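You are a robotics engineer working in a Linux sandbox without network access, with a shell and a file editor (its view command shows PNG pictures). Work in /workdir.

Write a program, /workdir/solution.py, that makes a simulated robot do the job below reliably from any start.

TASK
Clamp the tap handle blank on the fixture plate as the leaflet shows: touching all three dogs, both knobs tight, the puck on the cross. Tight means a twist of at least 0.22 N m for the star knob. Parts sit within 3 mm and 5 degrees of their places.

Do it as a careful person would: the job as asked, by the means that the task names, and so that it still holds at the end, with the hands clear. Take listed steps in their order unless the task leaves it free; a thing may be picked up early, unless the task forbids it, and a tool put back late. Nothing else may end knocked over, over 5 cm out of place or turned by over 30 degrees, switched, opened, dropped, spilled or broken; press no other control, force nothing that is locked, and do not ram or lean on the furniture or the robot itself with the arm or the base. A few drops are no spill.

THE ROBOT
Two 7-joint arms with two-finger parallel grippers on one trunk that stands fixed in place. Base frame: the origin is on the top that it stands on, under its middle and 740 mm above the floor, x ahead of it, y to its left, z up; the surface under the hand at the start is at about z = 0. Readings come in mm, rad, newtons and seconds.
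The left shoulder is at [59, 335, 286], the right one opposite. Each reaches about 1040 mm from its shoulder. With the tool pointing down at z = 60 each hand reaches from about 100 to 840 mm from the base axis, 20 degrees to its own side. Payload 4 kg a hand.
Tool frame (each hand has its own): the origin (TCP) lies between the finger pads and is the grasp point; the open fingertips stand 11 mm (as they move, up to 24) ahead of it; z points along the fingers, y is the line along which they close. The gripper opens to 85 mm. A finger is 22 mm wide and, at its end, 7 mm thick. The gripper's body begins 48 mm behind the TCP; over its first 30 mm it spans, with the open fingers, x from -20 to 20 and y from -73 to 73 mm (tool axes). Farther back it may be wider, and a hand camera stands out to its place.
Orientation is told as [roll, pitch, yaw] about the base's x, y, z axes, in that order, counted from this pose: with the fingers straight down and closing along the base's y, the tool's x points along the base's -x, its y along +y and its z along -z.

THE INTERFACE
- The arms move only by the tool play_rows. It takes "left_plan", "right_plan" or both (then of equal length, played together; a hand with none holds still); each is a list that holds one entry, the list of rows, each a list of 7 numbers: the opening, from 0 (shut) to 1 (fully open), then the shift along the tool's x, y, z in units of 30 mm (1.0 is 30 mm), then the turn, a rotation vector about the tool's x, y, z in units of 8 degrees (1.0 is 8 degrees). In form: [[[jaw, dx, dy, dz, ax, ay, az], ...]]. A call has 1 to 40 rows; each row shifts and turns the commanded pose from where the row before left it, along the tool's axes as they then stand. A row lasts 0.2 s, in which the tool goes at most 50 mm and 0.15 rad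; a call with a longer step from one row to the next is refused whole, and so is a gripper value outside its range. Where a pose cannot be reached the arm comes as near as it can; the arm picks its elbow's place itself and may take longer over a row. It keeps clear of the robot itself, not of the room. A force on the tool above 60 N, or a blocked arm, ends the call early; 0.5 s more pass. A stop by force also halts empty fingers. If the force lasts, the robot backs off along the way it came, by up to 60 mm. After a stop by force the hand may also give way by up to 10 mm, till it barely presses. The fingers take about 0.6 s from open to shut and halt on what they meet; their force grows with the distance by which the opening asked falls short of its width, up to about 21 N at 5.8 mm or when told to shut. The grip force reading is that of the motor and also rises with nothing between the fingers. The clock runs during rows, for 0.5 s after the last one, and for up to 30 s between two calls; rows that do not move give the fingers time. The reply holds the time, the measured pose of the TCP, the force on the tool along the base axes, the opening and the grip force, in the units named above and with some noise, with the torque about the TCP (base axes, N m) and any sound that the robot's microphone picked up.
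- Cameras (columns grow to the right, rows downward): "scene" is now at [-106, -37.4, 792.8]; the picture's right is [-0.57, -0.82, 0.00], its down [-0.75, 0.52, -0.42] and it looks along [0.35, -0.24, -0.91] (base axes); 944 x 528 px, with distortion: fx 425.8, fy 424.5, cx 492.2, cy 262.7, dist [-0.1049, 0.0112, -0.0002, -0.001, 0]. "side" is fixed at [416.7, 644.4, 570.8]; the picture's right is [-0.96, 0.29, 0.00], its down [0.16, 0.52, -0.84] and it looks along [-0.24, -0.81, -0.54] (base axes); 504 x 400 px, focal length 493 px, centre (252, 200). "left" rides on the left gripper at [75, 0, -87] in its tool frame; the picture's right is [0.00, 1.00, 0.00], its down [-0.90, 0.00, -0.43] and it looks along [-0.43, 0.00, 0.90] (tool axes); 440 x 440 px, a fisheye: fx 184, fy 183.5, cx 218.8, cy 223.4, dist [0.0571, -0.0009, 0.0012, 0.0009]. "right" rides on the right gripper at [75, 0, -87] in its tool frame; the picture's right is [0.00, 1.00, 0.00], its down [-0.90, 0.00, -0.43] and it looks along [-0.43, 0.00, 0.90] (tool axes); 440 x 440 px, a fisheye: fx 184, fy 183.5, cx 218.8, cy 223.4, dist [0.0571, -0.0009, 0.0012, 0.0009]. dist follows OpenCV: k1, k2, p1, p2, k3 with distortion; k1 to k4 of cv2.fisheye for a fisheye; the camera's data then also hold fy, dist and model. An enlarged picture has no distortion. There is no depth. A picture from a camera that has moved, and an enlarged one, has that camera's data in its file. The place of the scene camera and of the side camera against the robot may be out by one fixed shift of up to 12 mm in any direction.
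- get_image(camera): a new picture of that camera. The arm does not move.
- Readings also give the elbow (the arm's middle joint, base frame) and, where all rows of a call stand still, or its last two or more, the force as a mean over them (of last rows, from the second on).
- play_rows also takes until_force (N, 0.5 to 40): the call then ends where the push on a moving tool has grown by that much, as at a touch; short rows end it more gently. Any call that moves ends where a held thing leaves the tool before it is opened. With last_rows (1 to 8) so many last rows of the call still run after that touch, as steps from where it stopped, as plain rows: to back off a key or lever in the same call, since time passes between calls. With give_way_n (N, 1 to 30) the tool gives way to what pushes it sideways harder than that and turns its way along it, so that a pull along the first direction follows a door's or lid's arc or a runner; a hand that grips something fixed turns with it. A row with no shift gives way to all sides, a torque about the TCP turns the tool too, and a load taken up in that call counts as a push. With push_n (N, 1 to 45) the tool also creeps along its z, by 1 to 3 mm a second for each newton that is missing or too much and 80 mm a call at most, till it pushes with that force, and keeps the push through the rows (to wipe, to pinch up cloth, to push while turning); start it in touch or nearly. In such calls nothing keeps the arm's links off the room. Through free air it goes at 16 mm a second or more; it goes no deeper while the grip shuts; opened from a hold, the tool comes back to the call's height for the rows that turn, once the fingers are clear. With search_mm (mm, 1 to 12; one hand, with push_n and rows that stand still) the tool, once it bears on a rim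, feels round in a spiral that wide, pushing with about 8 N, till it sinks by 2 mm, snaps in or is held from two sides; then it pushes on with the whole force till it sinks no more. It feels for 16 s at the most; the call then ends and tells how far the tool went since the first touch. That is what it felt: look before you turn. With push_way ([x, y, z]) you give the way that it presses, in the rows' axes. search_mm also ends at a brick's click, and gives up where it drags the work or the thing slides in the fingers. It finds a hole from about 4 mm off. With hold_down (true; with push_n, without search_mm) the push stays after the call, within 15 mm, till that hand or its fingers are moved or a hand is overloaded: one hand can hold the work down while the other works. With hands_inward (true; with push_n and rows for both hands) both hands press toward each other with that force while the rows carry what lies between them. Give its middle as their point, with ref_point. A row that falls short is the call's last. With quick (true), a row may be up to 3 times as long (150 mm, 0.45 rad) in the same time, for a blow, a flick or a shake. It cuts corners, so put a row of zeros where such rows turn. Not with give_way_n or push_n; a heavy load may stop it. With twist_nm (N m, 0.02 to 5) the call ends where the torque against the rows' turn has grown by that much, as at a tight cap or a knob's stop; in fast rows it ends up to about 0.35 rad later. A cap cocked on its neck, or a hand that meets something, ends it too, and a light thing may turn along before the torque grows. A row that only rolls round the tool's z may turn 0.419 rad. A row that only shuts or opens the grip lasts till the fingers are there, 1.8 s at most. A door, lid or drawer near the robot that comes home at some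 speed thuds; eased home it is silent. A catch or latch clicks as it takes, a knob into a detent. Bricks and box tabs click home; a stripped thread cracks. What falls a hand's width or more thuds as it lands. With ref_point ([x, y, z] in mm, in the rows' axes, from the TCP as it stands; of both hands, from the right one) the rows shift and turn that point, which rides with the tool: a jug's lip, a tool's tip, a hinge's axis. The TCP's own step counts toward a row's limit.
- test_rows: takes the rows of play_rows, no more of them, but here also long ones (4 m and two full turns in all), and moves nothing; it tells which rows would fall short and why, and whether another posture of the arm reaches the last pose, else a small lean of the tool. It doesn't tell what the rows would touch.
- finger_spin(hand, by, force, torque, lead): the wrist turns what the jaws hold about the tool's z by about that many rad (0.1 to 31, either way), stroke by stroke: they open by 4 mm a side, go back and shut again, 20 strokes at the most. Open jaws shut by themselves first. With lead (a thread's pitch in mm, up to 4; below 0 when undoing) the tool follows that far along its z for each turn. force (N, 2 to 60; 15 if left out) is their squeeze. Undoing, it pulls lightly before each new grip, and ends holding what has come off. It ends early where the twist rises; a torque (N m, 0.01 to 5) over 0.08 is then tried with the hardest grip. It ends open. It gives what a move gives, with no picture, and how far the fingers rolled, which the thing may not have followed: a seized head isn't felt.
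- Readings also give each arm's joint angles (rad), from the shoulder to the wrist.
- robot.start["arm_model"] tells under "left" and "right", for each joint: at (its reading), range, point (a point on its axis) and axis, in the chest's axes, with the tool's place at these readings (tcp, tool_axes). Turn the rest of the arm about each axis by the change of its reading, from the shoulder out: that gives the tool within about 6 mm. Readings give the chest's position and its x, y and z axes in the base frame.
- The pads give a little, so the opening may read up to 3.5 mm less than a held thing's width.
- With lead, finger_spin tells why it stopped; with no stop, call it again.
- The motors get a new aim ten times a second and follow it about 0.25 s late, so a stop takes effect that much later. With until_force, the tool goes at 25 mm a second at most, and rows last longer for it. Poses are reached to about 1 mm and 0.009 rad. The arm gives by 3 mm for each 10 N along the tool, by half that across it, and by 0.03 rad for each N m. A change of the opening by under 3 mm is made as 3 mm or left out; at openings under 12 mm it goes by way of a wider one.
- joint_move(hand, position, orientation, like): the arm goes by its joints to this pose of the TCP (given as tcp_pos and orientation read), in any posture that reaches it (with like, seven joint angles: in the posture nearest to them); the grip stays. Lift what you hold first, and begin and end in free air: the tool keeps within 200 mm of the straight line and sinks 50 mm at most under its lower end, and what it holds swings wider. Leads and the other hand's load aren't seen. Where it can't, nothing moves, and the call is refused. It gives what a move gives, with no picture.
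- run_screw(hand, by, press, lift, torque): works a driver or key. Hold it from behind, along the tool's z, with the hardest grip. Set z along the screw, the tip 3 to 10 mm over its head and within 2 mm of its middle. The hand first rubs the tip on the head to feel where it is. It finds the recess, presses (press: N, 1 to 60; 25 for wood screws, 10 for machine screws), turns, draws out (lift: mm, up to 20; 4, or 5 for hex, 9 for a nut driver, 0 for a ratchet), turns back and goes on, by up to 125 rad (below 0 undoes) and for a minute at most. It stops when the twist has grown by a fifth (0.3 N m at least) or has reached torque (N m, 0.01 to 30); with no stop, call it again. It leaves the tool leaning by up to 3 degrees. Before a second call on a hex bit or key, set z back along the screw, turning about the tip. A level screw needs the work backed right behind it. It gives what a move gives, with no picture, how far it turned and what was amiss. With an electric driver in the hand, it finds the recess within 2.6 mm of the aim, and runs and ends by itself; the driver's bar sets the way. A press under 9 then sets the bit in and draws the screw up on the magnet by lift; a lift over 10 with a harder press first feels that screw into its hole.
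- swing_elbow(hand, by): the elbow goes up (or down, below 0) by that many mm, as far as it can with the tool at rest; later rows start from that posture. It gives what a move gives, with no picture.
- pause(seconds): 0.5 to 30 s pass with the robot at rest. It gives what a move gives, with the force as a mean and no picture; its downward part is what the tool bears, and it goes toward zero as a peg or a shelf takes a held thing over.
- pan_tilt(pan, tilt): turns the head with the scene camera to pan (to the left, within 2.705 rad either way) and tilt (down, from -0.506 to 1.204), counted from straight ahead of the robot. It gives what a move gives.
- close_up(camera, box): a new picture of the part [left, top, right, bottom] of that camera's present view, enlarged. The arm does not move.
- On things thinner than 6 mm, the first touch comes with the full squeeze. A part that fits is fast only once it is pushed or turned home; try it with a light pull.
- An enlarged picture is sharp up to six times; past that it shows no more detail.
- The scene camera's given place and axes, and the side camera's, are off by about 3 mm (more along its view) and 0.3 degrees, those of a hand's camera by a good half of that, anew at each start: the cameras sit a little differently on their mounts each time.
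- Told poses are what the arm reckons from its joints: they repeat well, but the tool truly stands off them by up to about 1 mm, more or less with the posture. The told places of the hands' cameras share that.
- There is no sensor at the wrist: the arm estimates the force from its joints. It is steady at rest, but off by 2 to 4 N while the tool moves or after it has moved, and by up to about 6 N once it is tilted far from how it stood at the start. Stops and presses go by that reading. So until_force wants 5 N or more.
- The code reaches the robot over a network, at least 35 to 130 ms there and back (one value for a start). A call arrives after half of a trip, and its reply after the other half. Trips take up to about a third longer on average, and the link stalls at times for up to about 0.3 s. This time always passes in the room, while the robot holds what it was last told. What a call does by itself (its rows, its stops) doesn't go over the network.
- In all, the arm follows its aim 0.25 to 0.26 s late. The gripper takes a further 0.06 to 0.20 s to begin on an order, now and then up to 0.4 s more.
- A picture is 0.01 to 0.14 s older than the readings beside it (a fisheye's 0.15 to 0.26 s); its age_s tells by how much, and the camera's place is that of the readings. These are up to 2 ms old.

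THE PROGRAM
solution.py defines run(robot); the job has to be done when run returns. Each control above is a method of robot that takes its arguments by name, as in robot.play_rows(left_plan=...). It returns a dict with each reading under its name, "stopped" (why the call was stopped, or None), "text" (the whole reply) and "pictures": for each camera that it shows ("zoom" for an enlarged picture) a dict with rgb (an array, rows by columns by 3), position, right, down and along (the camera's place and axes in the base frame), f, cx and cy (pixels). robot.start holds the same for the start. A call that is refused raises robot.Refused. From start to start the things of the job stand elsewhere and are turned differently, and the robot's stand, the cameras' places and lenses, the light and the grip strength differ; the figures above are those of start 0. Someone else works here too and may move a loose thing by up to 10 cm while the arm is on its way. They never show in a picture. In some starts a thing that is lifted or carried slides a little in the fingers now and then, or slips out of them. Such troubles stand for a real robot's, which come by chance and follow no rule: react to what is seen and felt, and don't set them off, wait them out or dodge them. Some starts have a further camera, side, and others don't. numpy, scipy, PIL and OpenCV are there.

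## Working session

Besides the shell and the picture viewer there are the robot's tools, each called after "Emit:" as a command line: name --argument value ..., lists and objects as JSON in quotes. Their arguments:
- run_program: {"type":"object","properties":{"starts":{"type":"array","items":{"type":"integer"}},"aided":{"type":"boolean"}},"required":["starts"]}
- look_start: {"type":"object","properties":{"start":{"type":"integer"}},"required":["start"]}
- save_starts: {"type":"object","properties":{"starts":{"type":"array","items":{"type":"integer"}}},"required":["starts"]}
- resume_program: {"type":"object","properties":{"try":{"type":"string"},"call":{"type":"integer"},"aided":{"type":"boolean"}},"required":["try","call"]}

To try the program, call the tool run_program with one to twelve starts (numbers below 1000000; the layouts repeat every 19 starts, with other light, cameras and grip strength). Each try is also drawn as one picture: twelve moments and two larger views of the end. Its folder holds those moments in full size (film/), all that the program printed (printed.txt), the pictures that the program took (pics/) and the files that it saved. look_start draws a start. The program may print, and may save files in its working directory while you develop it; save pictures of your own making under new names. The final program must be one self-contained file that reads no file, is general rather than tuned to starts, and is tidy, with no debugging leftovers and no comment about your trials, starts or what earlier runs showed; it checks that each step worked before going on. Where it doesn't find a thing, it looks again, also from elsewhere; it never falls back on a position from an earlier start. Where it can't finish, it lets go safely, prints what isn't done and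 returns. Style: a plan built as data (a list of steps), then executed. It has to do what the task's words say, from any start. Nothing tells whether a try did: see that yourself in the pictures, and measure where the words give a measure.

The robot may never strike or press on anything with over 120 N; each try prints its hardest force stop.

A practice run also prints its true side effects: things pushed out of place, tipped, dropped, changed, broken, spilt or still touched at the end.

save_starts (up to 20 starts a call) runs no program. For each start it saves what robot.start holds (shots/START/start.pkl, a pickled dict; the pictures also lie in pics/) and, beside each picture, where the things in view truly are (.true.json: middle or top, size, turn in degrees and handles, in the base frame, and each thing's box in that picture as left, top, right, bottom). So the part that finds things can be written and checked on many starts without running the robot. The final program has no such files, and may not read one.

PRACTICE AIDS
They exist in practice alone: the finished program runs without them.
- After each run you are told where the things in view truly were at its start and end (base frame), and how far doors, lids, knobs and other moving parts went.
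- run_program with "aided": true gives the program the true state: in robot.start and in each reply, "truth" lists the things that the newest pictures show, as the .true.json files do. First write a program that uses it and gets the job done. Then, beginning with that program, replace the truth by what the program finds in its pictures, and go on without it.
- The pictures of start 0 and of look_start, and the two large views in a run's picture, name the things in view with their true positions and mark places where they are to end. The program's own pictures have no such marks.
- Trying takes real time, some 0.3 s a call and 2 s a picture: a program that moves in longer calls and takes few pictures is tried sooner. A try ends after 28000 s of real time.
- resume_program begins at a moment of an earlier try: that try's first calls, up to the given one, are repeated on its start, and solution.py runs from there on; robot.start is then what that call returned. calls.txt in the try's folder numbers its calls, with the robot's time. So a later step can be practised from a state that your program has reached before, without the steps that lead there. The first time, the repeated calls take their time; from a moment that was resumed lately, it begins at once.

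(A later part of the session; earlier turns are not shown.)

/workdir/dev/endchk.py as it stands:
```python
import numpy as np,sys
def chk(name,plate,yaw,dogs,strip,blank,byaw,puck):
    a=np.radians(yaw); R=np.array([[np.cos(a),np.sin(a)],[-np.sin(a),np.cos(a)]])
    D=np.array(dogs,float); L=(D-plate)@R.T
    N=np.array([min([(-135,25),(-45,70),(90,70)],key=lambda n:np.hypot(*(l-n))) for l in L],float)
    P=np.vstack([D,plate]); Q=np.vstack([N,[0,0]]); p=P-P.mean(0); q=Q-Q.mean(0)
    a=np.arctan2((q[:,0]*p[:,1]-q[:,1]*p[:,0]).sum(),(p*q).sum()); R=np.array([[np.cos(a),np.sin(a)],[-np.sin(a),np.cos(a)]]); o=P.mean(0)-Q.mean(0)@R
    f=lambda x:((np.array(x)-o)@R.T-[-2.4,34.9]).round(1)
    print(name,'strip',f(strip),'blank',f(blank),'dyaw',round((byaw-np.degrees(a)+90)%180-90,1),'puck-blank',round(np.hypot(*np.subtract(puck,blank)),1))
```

Emit:
run_program --starts '[288,294,297,299,301,302]' --aided false

```text
start 288: the program ran to its end; ended at 1152 s after 729 calls; force stops 0; side effects: none; picture: runs/074_start288/film.png
truly, at the start (base frame, mm): fixture plate middle [270.0, -150.0, 35.0], turned -90.0 degrees; brass stop dog middle [235.0, 293.0, 8.0], turned 180.0 degrees; brass stop dog middle [413.0, 150.0, 18.0], turned 43.0 degrees; brass stop dog middle [245.0, 154.0, 30.0], turned -118.0 degrees; fiberboard spoil strip middle [306.0, -556.0, 26.0], turned -2.0 degrees; walnut tap handle blank middle [309.0, -469.0, 34.0], turned -2.0 degrees; touch-off puck middle [332.0, 40.0, 15.0], turned -7.0 degrees; heel post middle [193.0, 258.0, 23.0], turned 80.0 degrees; clamp bar middle [251.0, -390.0, 28.0], turned -92.0 degrees; heel post middle [279.0, 52.0, 35.0], turned 165.0 degrees; clamp bar middle [371.0, -393.0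, 28.0], turned -92.0 degrees; star knob middle [426.0, 208.0, 14.0], turned 49.0 degrees; star knob middle [164.0, 97.0, 12.0], turned 40.0 degrees; fixture leaflet middle [570.0, -167.0, 133.0], turned -89.0 degrees; pin board middle [290.0, 150.0, 14.0], turned -90.0 degrees; stock board middle [308.0, -471.0, 11.0], turned -92.0 degrees
truly, at the end (base frame, mm): fixture plate middle [270.0, -150.0, 35.0], turned -90.0 degrees; brass stop dog middle [341.0, -240.0, 22.0], turned 24.0 degrees; brass stop dog middle [341.0, -105.0, 22.0], turned 45.0 degrees; brass stop dog middle [295.0, -14.0, 22.0], turned -79.0 degrees; fiberboard spoil strip middle [305.0, -147.0, 22.0], turned 90.0 degrees; walnut tap handle blank middle [305.0, -147.0, 38.0], turned 90.0 degrees; touch-off puck middle [305.0, -146.0, 58.0], turned 5.0 degrees; heel post middle [206.0, -240.0, 27.0], turned 173.0 degrees; clamp bar middle [246.0, -239.0, 56.0], turned -89.0 degrees; heel post middle [206.0, -60.0, 27.0], turned 149.0 degrees; clamp bar middle [246.0, -60.0, 56.0], turned -90.0 degrees; star knob middle [250.0, -240.0, 73.0], turned -161.0 degrees; star knob middle [250.0, -60.0, 73.0], turned 80.0 degrees; folded green t-shirt middle [143.0, 666.0, 29.0], turned -89.0 degrees; blue towel middle [172.0, -747.0, 24.0], its own corners [[168.0, -692.0, 1.0], [44.0, -725.0, 15.0], [167.0, -795.0, 48.0], [299.0, -660.0, 1.0]], 22% lying open; folded green t-shirt middle [160.0, 671.0, 9.0], turned -91.0 degrees
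The blank is clamped.

start 294: the program ran to its end; ended at 1108 s after 773 calls; force stops 0; side effects: none; picture: runs/074_start294/film.png
truly, at the start (base frame, mm): fixture plate middle [266.0, -75.0, 35.0], turned -26.0 degrees; brass stop dog middle [246.0, 235.0, 30.0], turned -98.0 degrees; brass stop dog middle [263.0, 349.0, 30.0], turned 93.0 degrees; brass stop dog middle [312.0, 189.0, 30.0], turned -41.0 degrees; fiberboard spoil strip middle [325.0, -498.0, 26.0], turned 0.0 degrees; walnut tap handle blank middle [325.0, -411.0, 34.0], turned 0.0 degrees; touch-off puck middle [206.0, 357.0, 16.0], turned 81.0 degrees; heel post middle [317.0, 246.0, 35.0], turned -98.0 degrees; clamp bar middle [266.0, -333.0, 28.0], turned -90.0 degrees; heel post middle [244.0, 168.0, 35.0], turned 126.0 degrees; clamp bar middle [386.0, -334.0, 28.0], turned -90.0 degrees; star knob middle [367.0, 325.0, 24.0], turned -45.0 degrees; star knob middle [388.0, 225.0, 24.0], turned -75.0 degrees; fixture leaflet middle [560.0, -50.0, 133.0], turned -90.0 degrees; pin board middle [290.0, 250.0, 14.0], turned -90.0 degrees; green t-shirt middle [548.0, 728.0, 48.0], its own corners (two of the hem, then the upper outer ends) [[642.0, 736.0, 7.0], [537.0, 708.0, 6.0], [629.0, 857.0, 16.0], [617.0, 668.0, 5.0]], the middle of its top edge [438.0, 760.0, 9.0], 12% lying open
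truly, at the end (base frame, mm): fixture plate middle [266.0, -76.0, 35.0], turned -26.0 degrees; brass stop dog middle [378.0, -52.0, 22.0], turned 161.0 degrees; brass stop dog middle [257.0, 7.0, 22.0], turned -60.0 degrees; brass stop dog middle [155.0, 6.0, 22.0], turned -14.0 degrees; fiberboard spoil strip middle [279.0, -43.0, 22.0], turned -26.0 degrees; walnut tap handle blank middle [278.0, -44.0, 38.0], turned -25.0 degrees; touch-off puck middle [279.0, -44.0, 58.0], turned 145.0 degrees; heel post middle [319.0, -173.0, 27.0], turned -16.0 degrees; clamp bar middle [336.0, -136.0, 56.0], turned -26.0 degrees; heel post middle [157.0, -94.0, 27.0], turned 41.0 degrees; clamp bar middle [174.0, -59.0, 56.0], turned -26.0 degrees; star knob middle [338.0, -133.0, 73.0], turned 141.0 degrees; star knob middle [176.0, -54.0, 73.0], turned -32.0 degrees; blue towel middle [172.0, -647.0, 24.0], its own corners [[167.0, -592.0, 1.0], [44.0, -625.0, 15.0], [166.0, -695.0, 48.0], [298.0, -560.0, 1.0]], 22% lying open; folded green t-shirt middle [144.0, 766.0, 29.0], turned -89.0 degrees; folded green t-shirt middle [161.0, 771.0, 9.0], turned -91.0 degrees
Trouble with "put the strip at (-2.4, 34.9)": the strip slipped out of the fingers
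Trouble with "tighten the knob at (90, -20)": the fingers closed to 42 mm, not on the knob
Trouble with "tighten the knob at (90, -20)": something has moved at the knob
The blank is clamped.

start 297: the program ran to its end; ended at 1109 s after 746 calls; force stops 0; side effects: none; picture: runs/074_start297/film.png
truly, at the start (base frame, mm): fixture plate middle [252.0, -29.0, 35.0], turned -166.0 degrees; brass stop dog middle [168.0, 268.0, 18.0], turned 111.0 degrees; brass stop dog middle [321.0, 200.0, 30.0], turned 86.0 degrees; brass stop dog middle [349.0, 157.0, 30.0], turned -46.0 degrees; fiberboard spoil strip middle [339.0, -488.0, 26.0], turned 0.0 degrees; walnut tap handle blank middle [339.0, -401.0, 34.0], turned 0.0 degrees; touch-off puck middle [307.0, 360.0, 15.0], turned 132.0 degrees; heel post middle [288.0, 106.0, 11.0], turned 15.0 degrees; clamp bar middle [279.0, -323.0, 28.0], turned -90.0 degrees; heel post middle [203.0, 347.0, 35.0], turned 79.0 degrees; clamp bar middle [399.0, -322.0, 28.0], turned -90.0 degrees; star knob middle [396.0, 328.0, 24.0], turned -6.0 degrees; star knob middle [373.0, 222.0, 24.0], turned 162.0 degrees; fixture leaflet middle [573.0, -2.0, 133.0], turned -92.0 degrees; green t-shirt middle [548.0, 728.0, 48.0], its own corners (two of the hem, then the upper outer ends) [[642.0, 736.0, 7.0], [537.0, 708.0, 6.0], [629.0, 857.0, 16.0], [617.0, 668.0, 5.0]], the middle of its top edge [438.0, 760.0, 9.0], 12% lying open; pin board middle [290.0, 250.0, 14.0], turned -90.0 degrees
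truly, at the end (base frame, mm): fixture plate middle [252.0, -28.0, 35.0], turned -166.0 degrees; brass stop dog middle [313.0, -85.0, 22.0], turned 111.0 degrees; brass stop dog middle [181.0, -118.0, 22.0], turned -121.0 degrees; brass stop dog middle [390.0, -19.0, 22.0], turned -62.0 degrees; fiberboard spoil strip middle [263.0, -61.0, 22.0], turned 14.0 degrees; walnut tap handle blank middle [263.0, -61.0, 38.0], turned 14.0 degrees; touch-off puck middle [263.0, -61.0, 58.0], turned -173.0 degrees; heel post middle [150.0, 14.0, 27.0], turned -124.0 degrees; clamp bar middle [159.0, -26.0, 56.0], turned -165.0 degrees; heel post middle [324.0, 57.0, 27.0], turned 98.0 degrees; clamp bar middle [334.0, 17.0, 56.0], turned -166.0 degrees; star knob middle [160.0, -30.0, 73.0], turned -121.0 degrees; star knob middle [335.0, 13.0, 73.0], turned 114.0 degrees; blue towel middle [172.0, -647.0, 24.0], its own corners [[167.0, -592.0, 1.0], [44.0, -625.0, 15.0], [166.0, -695.0, 48.0], [298.0, -560.0, 1.0]], 22% lying open; folded green t-shirt middle [144.0, 766.0, 29.0], turned -89.0 degrees; folded green t-shirt middle [161.0, 771.0, 9.0], turned -91.0 degrees
Trouble with "put the dog at (-135, 25)": the dog slipped out of the fingers
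The blank is clamped.

start 299: the program ran to its end; ended at 1277 s after 814 calls; force stops 0; side effects: none; picture: runs/074_start299/film.png
truly, at the start (base frame, mm): fixture plate middle [268.0, -79.0, 35.0], turned 164.0 degrees; brass stop dog middle [184.0, 353.0, 30.0], turned 92.0 degrees; brass stop dog middle [243.0, 290.0, 27.0], turned -20.0 degrees; brass stop dog middle [133.0, 228.0, 8.0], turned -96.0 degrees; fiberboard spoil strip middle [303.0, -452.0, 26.0], turned 8.0 degrees; walnut tap handle blank middle [291.0, -366.0, 34.0], turned 8.0 degrees; touch-off puck middle [279.0, 140.0, 16.0], turned -82.0 degrees; heel post middle [455.0, 248.0, 11.0], turned 85.0 degrees; clamp bar middle [221.0, -297.0, 28.0], turned -82.0 degrees; heel post middle [138.0, 209.0, 11.0], turned 85.0 degrees; clamp bar middle [340.0, -281.0, 28.0], turned -82.0 degrees; star knob middle [392.0, 321.0, 24.0], turned -12.0 degrees; star knob middle [357.0, 189.0, 24.0], turned -145.0 degrees; fixture leaflet middle [570.0, -15.0, 133.0], turned -90.0 degrees; pin board middle [286.0, 248.0, 14.0], turned -94.0 degrees; green t-shirt middle [548.0, 728.0, 48.0], its own corners (two of the hem, then the upper outer ends) [[642.0, 736.0, 7.0], [537.0, 709.0, 6.0], [628.0, 857.0, 16.0], [617.0, 668.0, 5.0]], the middle of its top edge [437.0, 760.0, 9.0], 12% lying open
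truly, at the end (base frame, mm): fixture plate middle [268.0, -78.0, 35.0], turned 164.0 degrees; brass stop dog middle [392.0, -139.0, 22.0], turned 89.0 degrees; brass stop dog middle [292.0, -158.0, 22.0], turned -30.0 degrees; brass stop dog middle [162.0, -122.0, 22.0], turned -162.0 degrees; fiberboard spoil strip middle [261.0, -113.0, 22.0], turned -16.0 degrees; walnut tap handle blank middle [261.0, -112.0, 38.0], turned -16.0 degrees; touch-off puck middle [261.0, -113.0, 58.0], turned -142.0 degrees; heel post middle [373.0, -41.0, 27.0], turned 18.0 degrees; clamp bar middle [362.0, -80.0, 56.0], turned 164.0 degrees; heel post middle [199.0, 8.0, 27.0], turned 174.0 degrees; clamp bar middle [189.0, -31.0, 56.0], turned 164.0 degrees; star knob middle [360.0, -84.0, 73.0], turned -96.0 degrees; star knob middle [187.0, -35.0, 73.0], turned -96.0 degrees; blue towel middle [172.0, -647.0, 24.0], its own corners [[168.0, -592.0, 1.0], [44.0, -625.0, 15.0], [167.0, -695.0, 48.0], [299.0, -560.0, 1.0]], 22% lying open; folded green t-shirt middle [143.0, 766.0, 29.0], turned -89.0 degrees; folded green t-shirt middle [160.0, 771.0, 9.0], turned -91.0 degrees
Trouble with "put the knob at (90, -20)": the left hand did not arrive (stopped in row 3 (left hand): the held thing left the tool; the commanded pose is now the measured one)
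Trouble with "put the knob at (90, -20)": the knob slipped out of the fingers
The blank is clamped.

start 301: the program ran to its end; ended at 1071 s after 706 calls; force stops 0; side effects: none; picture: runs/074_start301/film.png
truly, at the start (base frame, mm): fixture plate middle [220.0, -200.0, 35.0], turned -90.0 degrees; brass stop dog middle [287.0, 19.0, 30.0], turned -143.0 degrees; brass stop dog middle [193.0, -8.0, 18.0], turned 140.0 degrees; brass stop dog middle [211.0, 26.0, 30.0], turned 59.0 degrees; fiberboard spoil strip middle [260.0, -605.0, 26.0], turned 0.0 degrees; walnut tap handle blank middle [260.0, -518.0, 34.0], turned 0.0 degrees; touch-off puck middle [352.0, 7.0, 16.0], turned 43.0 degrees; heel post middle [179.0, 91.0, 35.0], turned -139.0 degrees; clamp bar middle [201.0, -440.0, 28.0], turned -90.0 degrees; heel post middle [291.0, 163.0, 35.0], turned 172.0 degrees; clamp bar middle [321.0, -440.0, 28.0], turned -90.0 degrees; star knob middle [260.0, 103.0, 24.0], turned 178.0 degrees; star knob middle [351.0, 95.0, 12.0], turned -174.0 degrees; fixture leaflet middle [502.0, -161.0, 133.0], turned -94.0 degrees; pin board middle [225.0, 100.0, 14.0], turned -88.0 degrees
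truly, at the end (base frame, mm): fixture plate middle [220.0, -200.0, 35.0], turned -90.0 degrees; brass stop dog middle [291.0, -156.0, 22.0], turned -147.0 degrees; brass stop dog middle [291.0, -291.0, 22.0], turned 147.0 degrees; brass stop dog middle [245.0, -65.0, 22.0], turned 56.0 degrees; fiberboard spoil strip middle [255.0, -198.0, 22.0], turned 90.0 degrees; walnut tap handle blank middle [255.0, -197.0, 38.0], turned 90.0 degrees; touch-off puck middle [256.0, -197.0, 58.0], turned -42.0 degrees; heel post middle [156.0, -290.0, 27.0], turned -105.0 degrees; clamp bar middle [196.0, -291.0, 56.0], turned -89.0 degrees; heel post middle [156.0, -111.0, 27.0], turned -95.0 degrees; clamp bar middle [197.0, -111.0, 56.0], turned -89.0 degrees; star knob middle [200.0, -110.0, 73.0], turned -116.0 degrees; star knob middle [200.0, -290.0, 73.0], turned -114.0 degrees; folded green t-shirt middle [93.0, 616.0, 29.0], turned -89.0 degrees; stock board middle [260.0, -520.0, 11.0], turned -90.0 degrees; folded green t-shirt middle [110.0, 621.0, 9.0], turned -91.0 degrees
The blank is clamped.

start 302: the program ran to its end; ended at 1544 s after 1053 calls; force stops 0; side effects: none; picture: runs/074_start302/film.png
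truly, at the start (base frame, mm): fixture plate middle [184.0, -91.0, 35.0], turned -90.0 degrees; brass stop dog middle [194.0, 83.0, 22.0], turned 156.0 degrees; brass stop dog middle [343.0, 110.0, 30.0], turned -63.0 degrees; brass stop dog middle [264.0, 180.0, 30.0], turned 32.0 degrees; fiberboard spoil strip middle [311.0, -540.0, 26.0], turned 0.0 degrees; walnut tap handle blank middle [310.0, -453.0, 34.0], turned 0.0 degrees; touch-off puck middle [220.0, 147.0, 20.0], turned 12.0 degrees; heel post middle [278.0, 244.0, 35.0], turned -58.0 degrees; clamp bar middle [250.0, -376.0, 28.0], turned -90.0 degrees; heel post middle [94.0, 140.0, 11.0], turned 91.0 degrees; clamp bar middle [370.0, -375.0, 28.0], turned -90.0 degrees; star knob middle [349.0, 231.0, 24.0], turned 94.0 degrees; star knob middle [317.0, 162.0, 24.0], turned 92.0 degrees; fixture leaflet middle [495.0, -67.0, 133.0], turned -91.0 degrees; green t-shirt middle [498.0, 678.0, 48.0], its own corners (two of the hem, then the upper outer ends) [[592.0, 686.0, 7.0], [487.0, 658.0, 6.0], [579.0, 807.0, 16.0], [567.0, 618.0, 5.0]], the middle of its top edge [388.0, 710.0, 9.0], 12% lying open; shirt tub middle [490.0, 700.0, 43.0], turned -90.0 degrees
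truly, at the end (base frame, mm): fixture plate middle [184.0, -91.0, 35.0], turned -90.0 degrees; brass stop dog middle [255.0, -181.0, 22.0], turned 97.0 degrees; brass stop dog middle [254.0, -46.0, 22.0], turned -25.0 degrees; brass stop dog middle [208.0, 45.0, 23.0], turned 45.0 degrees; fiberboard spoil strip middle [219.0, -88.0, 22.0], turned 90.0 degrees; walnut tap handle blank middle [219.0, -88.0, 38.0], turned 90.0 degrees; touch-off puck middle [219.0, -88.0, 58.0], turned 44.0 degrees; heel post middle [119.0, -1.0, 27.0], turned -179.0 degrees; clamp bar middle [160.0, 0.0, 56.0], turned -88.0 degrees; heel post middle [120.0, -182.0, 27.0], turned 35.0 degrees; clamp bar middle [159.0, -180.0, 56.0], turned -88.0 degrees; star knob middle [164.0, -1.0, 73.0], turned -167.0 degrees; star knob middle [165.0, -181.0, 73.0], turned -47.0 degrees; blue towel middle [122.0, -697.0, 24.0], its own corners [[117.0, -642.0, 1.0], [-6.0, -675.0, 15.0], [116.0, -745.0, 48.0], [248.0, -610.0, 1.0]], 22% lying open; folded green t-shirt middle [94.0, 716.0, 29.0], turned -89.0 degrees; folded green t-shirt middle [111.0, 721.0, 9.0], turned -91.0 degrees
Trouble with "put the post at (90, -65)": something has moved at the post
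Trouble with "put the knob at (-90, -20)": the right hand did not arrive (stopped in row 3 (right hand): the held thing left the tool; the commanded pose is now the measured one)
Trouble with "put the knob at (-90, -20)": the knob slipped out of the fingers
The blank is clamped.
```

Emit:
run_program --starts '[285,287,296,300]' --aided false

```text
start 285: the program ran to its end; ended at 1025 s after 686 calls; force stops 0; side effects: none; picture: runs/075_start285/film.png
truly, at the start (base frame, mm): fixture plate middle [247.0, -143.0, 35.0], turned 168.0 degrees; brass stop dog middle [181.0, 112.0, 30.0], turned 20.0 degrees; brass stop dog middle [401.0, 197.0, 30.0], turned 150.0 degrees; brass stop dog middle [271.0, 208.0, 18.0], turned -172.0 degrees; fiberboard spoil strip middle [299.0, -611.0, 26.0], turned -1.0 degrees; walnut tap handle blank middle [302.0, -524.0, 34.0], turned -1.0 degrees; touch-off puck middle [271.0, 13.0, 20.0], turned -90.0 degrees; heel post middle [177.0, 6.0, 35.0], turned -9.0 degrees; clamp bar middle [244.0, -444.0, 28.0], turned -91.0 degrees; heel post middle [320.0, 164.0, 23.0], turned 40.0 degrees; clamp bar middle [364.0, -447.0, 28.0], turned -91.0 degrees; star knob middle [333.0, 109.0, 24.0], turned -9.0 degrees; star knob middle [329.0, 33.0, 24.0], turned -134.0 degrees; fixture leaflet middle [557.0, -214.0, 133.0], turned -91.0 degrees; green t-shirt middle [548.0, 578.0, 48.0], its own corners (two of the hem, then the upper outer ends) [[642.0, 586.0, 7.0], [537.0, 558.0, 6.0], [629.0, 707.0, 16.0], [617.0, 518.0, 5.0]], the middle of its top edge [438.0, 610.0, 9.0], 12% lying open; pin board middle [290.0, 100.0, 14.0], turned -90.0 degrees
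truly, at the end (base frame, mm): fixture plate middle [247.0, -141.0, 35.0], turned 168.0 degrees; brass stop dog middle [145.0, -192.0, 22.0], turned 83.0 degrees; brass stop dog middle [375.0, -193.0, 22.0], turned 161.0 degrees; brass stop dog middle [277.0, -219.0, 22.0], turned -104.0 degrees; fiberboard spoil strip middle [242.0, -175.0, 22.0], turned -11.0 degrees; walnut tap handle blank middle [243.0, -175.0, 38.0], turned -11.0 degrees; touch-off puck middle [243.0, -176.0, 58.0], turned -88.0 degrees; heel post middle [348.0, -95.0, 27.0], turned -49.0 degrees; clamp bar middle [164.0, -99.0, 56.0], turned 169.0 degrees; heel post middle [172.0, -59.0, 27.0], turned -97.0 degrees; clamp bar middle [340.0, -135.0, 56.0], turned 169.0 degrees; star knob middle [163.0, -104.0, 73.0], turned -84.0 degrees; star knob middle [339.0, -140.0, 73.0], turned -139.0 degrees; folded green t-shirt middle [144.0, 616.0, 29.0], turned -89.0 degrees; folded green t-shirt middle [161.0, 621.0, 9.0], turned -91.0 degrees; stock board middle [302.0, -526.0, 11.0], turned -91.0 degrees
The blank is clamped.

start 287: the program ran to its end; ended at 1409 s after 904 calls; force stops 0; side effects: none; picture: runs/075_start287/film.png
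truly, at the start (base frame, mm): fixture plate middle [220.0, -100.0, 35.0], turned -90.0 degrees; brass stop dog middle [284.0, 282.0, 30.0], turned 72.0 degrees; brass stop dog middle [279.0, 244.0, 30.0], turned 173.0 degrees; brass stop dog middle [269.0, 104.0, 30.0], turned -154.0 degrees; fiberboard spoil strip middle [315.0, -543.0, 26.0], turned -2.0 degrees; walnut tap handle blank middle [317.0, -456.0, 34.0], turned -2.0 degrees; touch-off puck middle [322.0, 105.0, 20.0], turned -11.0 degrees; heel post middle [90.0, 264.0, 11.0], turned -93.0 degrees; clamp bar middle [260.0, -376.0, 28.0], turned -92.0 degrees; heel post middle [271.0, 146.0, 35.0], turned -169.0 degrees; clamp bar middle [380.0, -379.0, 28.0], turned -92.0 degrees; star knob middle [364.0, 263.0, 24.0], turned -146.0 degrees; star knob middle [218.0, 136.0, 24.0], turned 83.0 degrees; fixture leaflet middle [497.0, -71.0, 133.0], turned -86.0 degrees; pin board middle [250.0, 200.0, 14.0], turned -93.0 degrees; green t-shirt middle [498.0, 678.0, 48.0], its own corners (two of the hem, then the upper outer ends) [[592.0, 686.0, 7.0], [487.0, 659.0, 6.0], [578.0, 807.0, 16.0], [567.0, 618.0, 5.0]], the middle of its top edge [387.0, 710.0, 9.0], 12% lying open
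truly, at the end (base frame, mm): fixture plate middle [220.0, -99.0, 35.0], turned -90.0 degrees; brass stop dog middle [245.0, 36.0, 22.0], turned -34.0 degrees; brass stop dog middle [291.0, -54.0, 22.0], turned 89.0 degrees; brass stop dog middle [291.0, -189.0, 22.0], turned 132.0 degrees; fiberboard spoil strip middle [255.0, -97.0, 22.0], turned -90.0 degrees; walnut tap handle blank middle [254.0, -97.0, 38.0], turned -90.0 degrees; touch-off puck middle [255.0, -97.0, 58.0], turned -68.0 degrees; heel post middle [156.0, -190.0, 27.0], turned -144.0 degrees; clamp bar middle [196.0, -189.0, 56.0], turned -90.0 degrees; heel post middle [155.0, -9.0, 27.0], turned -147.0 degrees; clamp bar middle [196.0, -9.0, 56.0], turned -90.0 degrees; star knob middle [200.0, -189.0, 73.0], turned -179.0 degrees; star knob middle [200.0, -9.0, 73.0], turned 89.0 degrees; blue towel middle [122.0, -697.0, 24.0], its own corners [[118.0, -642.0, 1.0], [-6.0, -675.0, 15.0], [117.0, -745.0, 48.0], [249.0, -610.0, 1.0]], 22% lying open; folded green t-shirt middle [93.0, 716.0, 29.0], turned -89.0 degrees; folded green t-shirt middle [110.0, 721.0, 9.0], turned -91.0 degrees
Trouble with "put the strip at (-2.4, 34.9)": the right hand did not arrive (stopped in row 3 (right hand): the held thing left the tool; the commanded pose is now the measured one)
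Trouble with "put the strip at (-2.4, 34.9)": the strip slipped out of the fingers
Trouble with "put the knob at (-90, -20)": the knob slipped out of the fingers
Trouble with "tighten the knob at (90, -20)": the fingers closed to 42 mm, not on the knob
Trouble with "tighten the knob at (90, -20)": something has moved at the knob
Trouble with "tighten the knob at (90, -20)": the knob is not tight on its bar
The blank is clamped.

start 296: the program ran to its end; ended at 1114 s after 759 calls; force stops 0; side effects: none; picture: runs/075_start296/film.png
truly, at the start (base frame, mm): fixture plate middle [270.0, -150.0, 35.0], turned -90.0 degrees; brass stop dog middle [288.0, 42.0, 18.0], turned -178.0 degrees; brass stop dog middle [244.0, 174.0, 27.0], turned 101.0 degrees; brass stop dog middle [224.0, 256.0, 18.0], turned 56.0 degrees; fiberboard spoil strip middle [295.0, -551.0, 26.0], turned -4.0 degrees; walnut tap handle blank middle [301.0, -464.0, 34.0], turned -4.0 degrees; touch-off puck middle [390.0, 121.0, 20.0], turned -55.0 degrees; heel post middle [249.0, 36.0, 14.0], turned 17.0 degrees; clamp bar middle [246.0, -382.0, 28.0], turned -94.0 degrees; heel post middle [166.0, 241.0, 23.0], turned 53.0 degrees; clamp bar middle [366.0, -390.0, 28.0], turned -94.0 degrees; star knob middle [353.0, 219.0, 24.0], turned -97.0 degrees; star knob middle [378.0, 40.0, 18.0], turned -91.0 degrees; fixture leaflet middle [567.0, -93.0, 133.0], turned -94.0 degrees; green t-shirt middle [548.0, 628.0, 48.0], its own corners (two of the hem, then the upper outer ends) [[642.0, 636.0, 7.0], [537.0, 608.0, 6.0], [629.0, 757.0, 16.0], [617.0, 568.0, 5.0]], the middle of its top edge [438.0, 660.0, 9.0], 12% lying open; shirt tub middle [540.0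, 650.0, 43.0], turned -90.0 degrees
truly, at the end (base frame, mm): fixture plate middle [270.0, -150.0, 35.0], turned -90.0 degrees; brass stop dog middle [294.0, -14.0, 22.0], turned 168.0 degrees; brass stop dog middle [340.0, -240.0, 22.0], turned 167.0 degrees; brass stop dog middle [340.0, -105.0, 22.0], turned -5.0 degrees; fiberboard spoil strip middle [305.0, -147.0, 22.0], turned 90.0 degrees; walnut tap handle blank middle [304.0, -147.0, 38.0], turned 90.0 degrees; touch-off puck middle [306.0, -146.0, 58.0], turned -67.0 degrees; heel post middle [205.0, -240.0, 27.0], turned -49.0 degrees; clamp bar middle [246.0, -59.0, 56.0], turned -90.0 degrees; heel post middle [204.0, -60.0, 27.0], turned 127.0 degrees; clamp bar middle [246.0, -239.0, 56.0], turned -90.0 degrees; star knob middle [250.0, -60.0, 73.0], turned -95.0 degrees; star knob middle [250.0, -240.0, 73.0], turned -103.0 degrees; folded green t-shirt middle [144.0, 666.0, 29.0], turned -89.0 degrees; blue towel middle [172.0, -747.0, 24.0], its own corners [[167.0, -692.0, 1.0], [44.0, -725.0, 15.0], [166.0, -795.0, 48.0], [298.0, -660.0, 1.0]], 22% lying open; folded green t-shirt middle [161.0, 671.0, 9.0], turned -91.0 degrees
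The blank is clamped.

start 300: the program ran to its end; ended at 1527 s after 997 calls; force stops 0; side effects: none; picture: runs/075_start300/film.png
truly, at the start (base frame, mm): fixture plate middle [220.0, -200.0, 35.0], turned -90.0 degrees; brass stop dog middle [264.0, 188.0, 30.0], turned 13.0 degrees; brass stop dog middle [116.0, 31.0, 18.0], turned -74.0 degrees; brass stop dog middle [217.0, 4.0, 30.0], turned -101.0 degrees; fiberboard spoil strip middle [238.0, -623.0, 26.0], turned -7.0 degrees; walnut tap handle blank middle [249.0, -536.0, 34.0], turned -7.0 degrees; touch-off puck middle [257.0, 20.0, 20.0], turned 8.0 degrees; heel post middle [210.0, 211.0, 15.0], turned -11.0 degrees; clamp bar middle [199.0, -452.0, 28.0], turned -97.0 degrees; heel post middle [166.0, 196.0, 35.0], turned 107.0 degrees; clamp bar middle [318.0, -466.0, 28.0], turned -97.0 degrees; star knob middle [326.0, 212.0, 12.0], turned -126.0 degrees; star knob middle [337.0, 73.0, 24.0], turned 150.0 degrees; fixture leaflet middle [518.0, -144.0, 133.0], turned -93.0 degrees; pin board middle [240.0, 100.0, 14.0], turned -90.0 degrees
truly, at the end (base frame, mm): fixture plate middle [220.0, -200.0, 35.0], turned -90.0 degrees; brass stop dog middle [245.0, -64.0, 22.0], turned -15.0 degrees; brass stop dog middle [290.0, -290.0, 22.0], turned -64.0 degrees; brass stop dog middle [290.0, -155.0, 22.0], turned -95.0 degrees; fiberboard spoil strip middle [255.0, -197.0, 22.0], turned 90.0 degrees; walnut tap handle blank middle [254.0, -197.0, 38.0], turned 90.0 degrees; touch-off puck middle [255.0, -197.0, 58.0], turned 66.0 degrees; heel post middle [155.0, -290.0, 27.0], turned 136.0 degrees; clamp bar middle [196.0, -289.0, 56.0], turned -89.0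 degrees; heel post middle [155.0, -110.0, 27.0], turned 152.0 degrees; clamp bar middle [195.0, -109.0, 56.0], turned -89.0 degrees; star knob middle [200.0, -110.0, 73.0], turned 139.0 degrees; star knob middle [200.0, -290.0, 73.0], turned 175.0 degrees; folded green t-shirt middle [93.0, 616.0, 29.0], turned -89.0 degrees; stock board middle [248.0, -538.0, 11.0], turned -97.0 degrees; folded green t-shirt middle [110.0, 621.0, 9.0], turned -91.0 degrees
Trouble with "put the bar at (90, -20)": the bar slipped out of the fingers
The blank is clamped.
```

```bash
cd /workdir; for d in runs/074_* runs/075_*; do cmp -s solution.py $d/solution.py && echo -n "same "; done; echo; grep -nE "open\(|pickle|truth|np\.load|TODO|debug" solution.py; grep -n "print(" solution.py; awk 'length>120' solution.py | wc -l; cd dev; python -c "
from endchk import chk
chk(288,(270,-150),-90,[(341,-240),(341,-105),(295,-14)],(305,-147),(305,-147),90,(305,-146))
chk(294,(266,-76),-26,[(378,-52),(257,7),(155,6)],(279,-43),(278,-44),-25,(279,-44))
chk(297,(252,-28),-166,[(313,-85),(181,-118),(390,-19)],(263,-61),(263,-61),14,(263,-61))
chk(299,(268,-78),164,[(392,-139),(292,-158),(162,-122)],(261,-113),(261,-112),-16,(261,-113))
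chk(301,(220,-200),-90,[(291,-156),(291,-291),(245,-65)],(255,-198),(255,-197),90,(256,-197))
chk(302,(184,-91),-90,[(255,-181),(254,-46),(208,45)],(219,-88),(219,-88),90,(219,-88))
chk(285,(247,-141),168,[(145,-192),(375,-193),(277,-219)],(242,-175),(243,-175),-11,(243,-176))
chk(287,(220,-99),-90,[(245,36),(291,-54),(291,-189)],(255,-97),(254,-97),-90,(255,-97))
chk(296,(270,-150),-90,[(294,-14),(340,-240),(340,-105)],(305,-147),(304,-147),90,(306,-146))
chk(300,(220,-200),-90,[(245,-64),(290,-290),(290,-155)],(255,-197),(254,-197),90,(255,-197))
"; cd ..; grep -lE "slipped" runs/074_*/printed.txt runs/075_*/printed.txt | wc -l; cat runs/074_*/printed.txt runs/075_*/printed.txt | grep -c slipped
```

```text
same same same same same same same same same same 
742:    def footprint(self, nearest):
1011:        low, high = view.footprint(sweep.nearest)
2151:            print(f'Trouble with "{step}": {trouble}')
2158:        print(f'Trouble on the way to rest: {trouble}')
2159:    print('Not done: ' + '; '.join(map(str, undone())) if undone() else 'The blank is clamped.')
0
288 strip [-0.4 -0.4] blank [-0.4 -0.4] dyaw -0.1 puck-blank 1.0
294 strip [-0.4  0.1] blank [-0.8 -1.2] dyaw 1.0 puck-blank 1.0
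297 strip [-0.1 -0.2] blank [-0.1 -0.2] dyaw -0.1 puck-blank 0.0
299 strip [-0.2  0.2] blank [ 0.  -0.7] dyaw -0.4 puck-blank 1.0
301 strip [-0.1 -0.4] blank [-1.1 -0.4] dyaw -0.1 puck-blank 1.0
302 strip [-0.4 -0. ] blank [-0.4 -0. ] dyaw -0.4 puck-blank 0.0
285 strip [ 0.8 -0.9] blank [-0.2 -1.1] dyaw 0.6 puck-blank 1.0
287 strip [ 0.4 -0.5] blank [ 0.4 -1.5] dyaw -0.2 puck-blank 1.0
296 strip [-0.4  0.3] blank [-0.4 -0.7] dyaw -0.2 puck-blank 2.2
300 strip [-0.3  0.1] blank [-0.3 -0.9] dyaw 0.0 puck-blank 1.0
6
7
```

View /workdir/runs/075_start287/film.png

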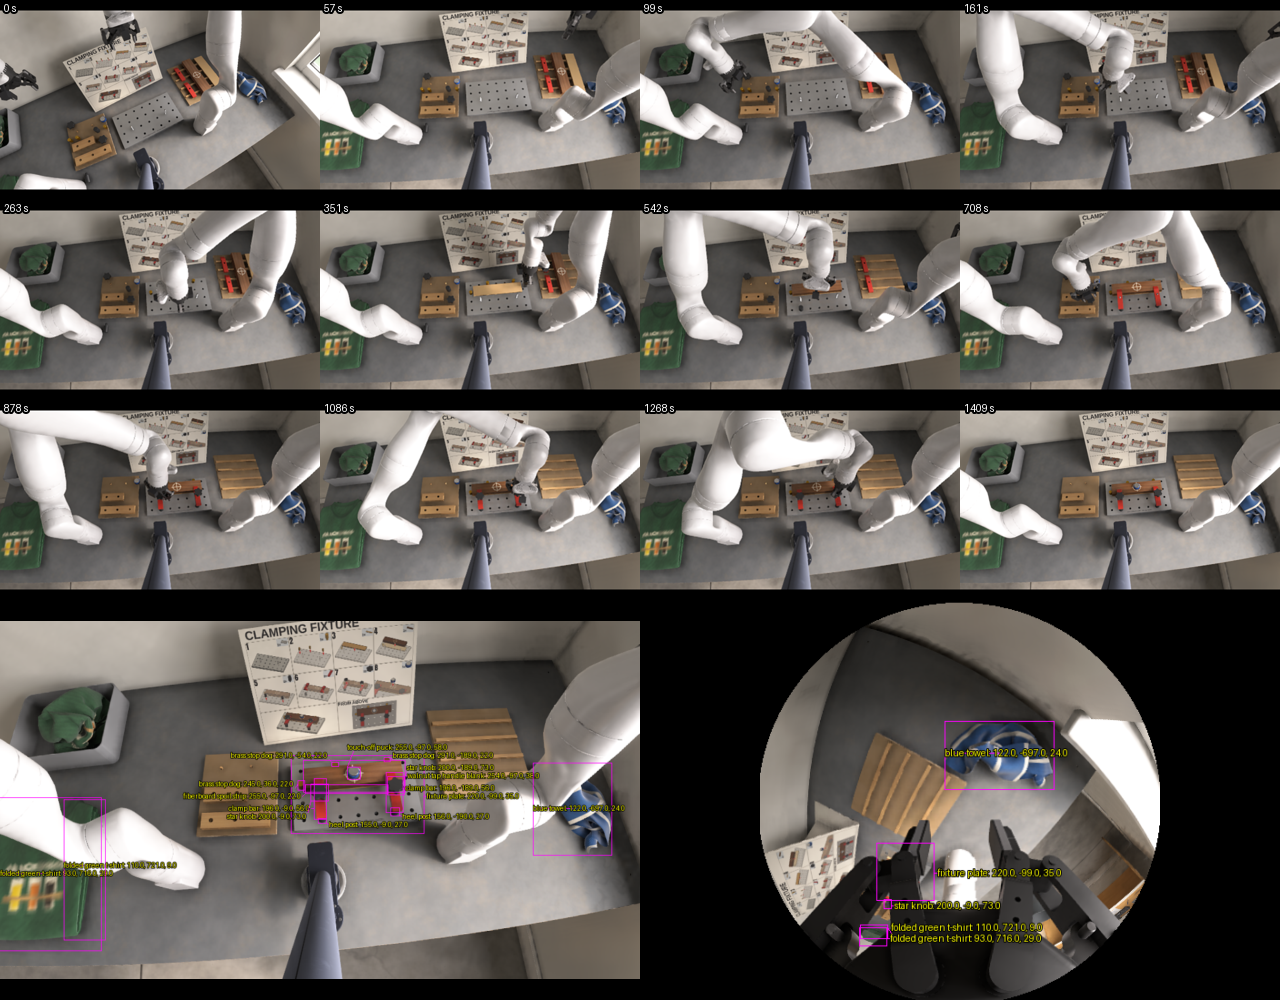

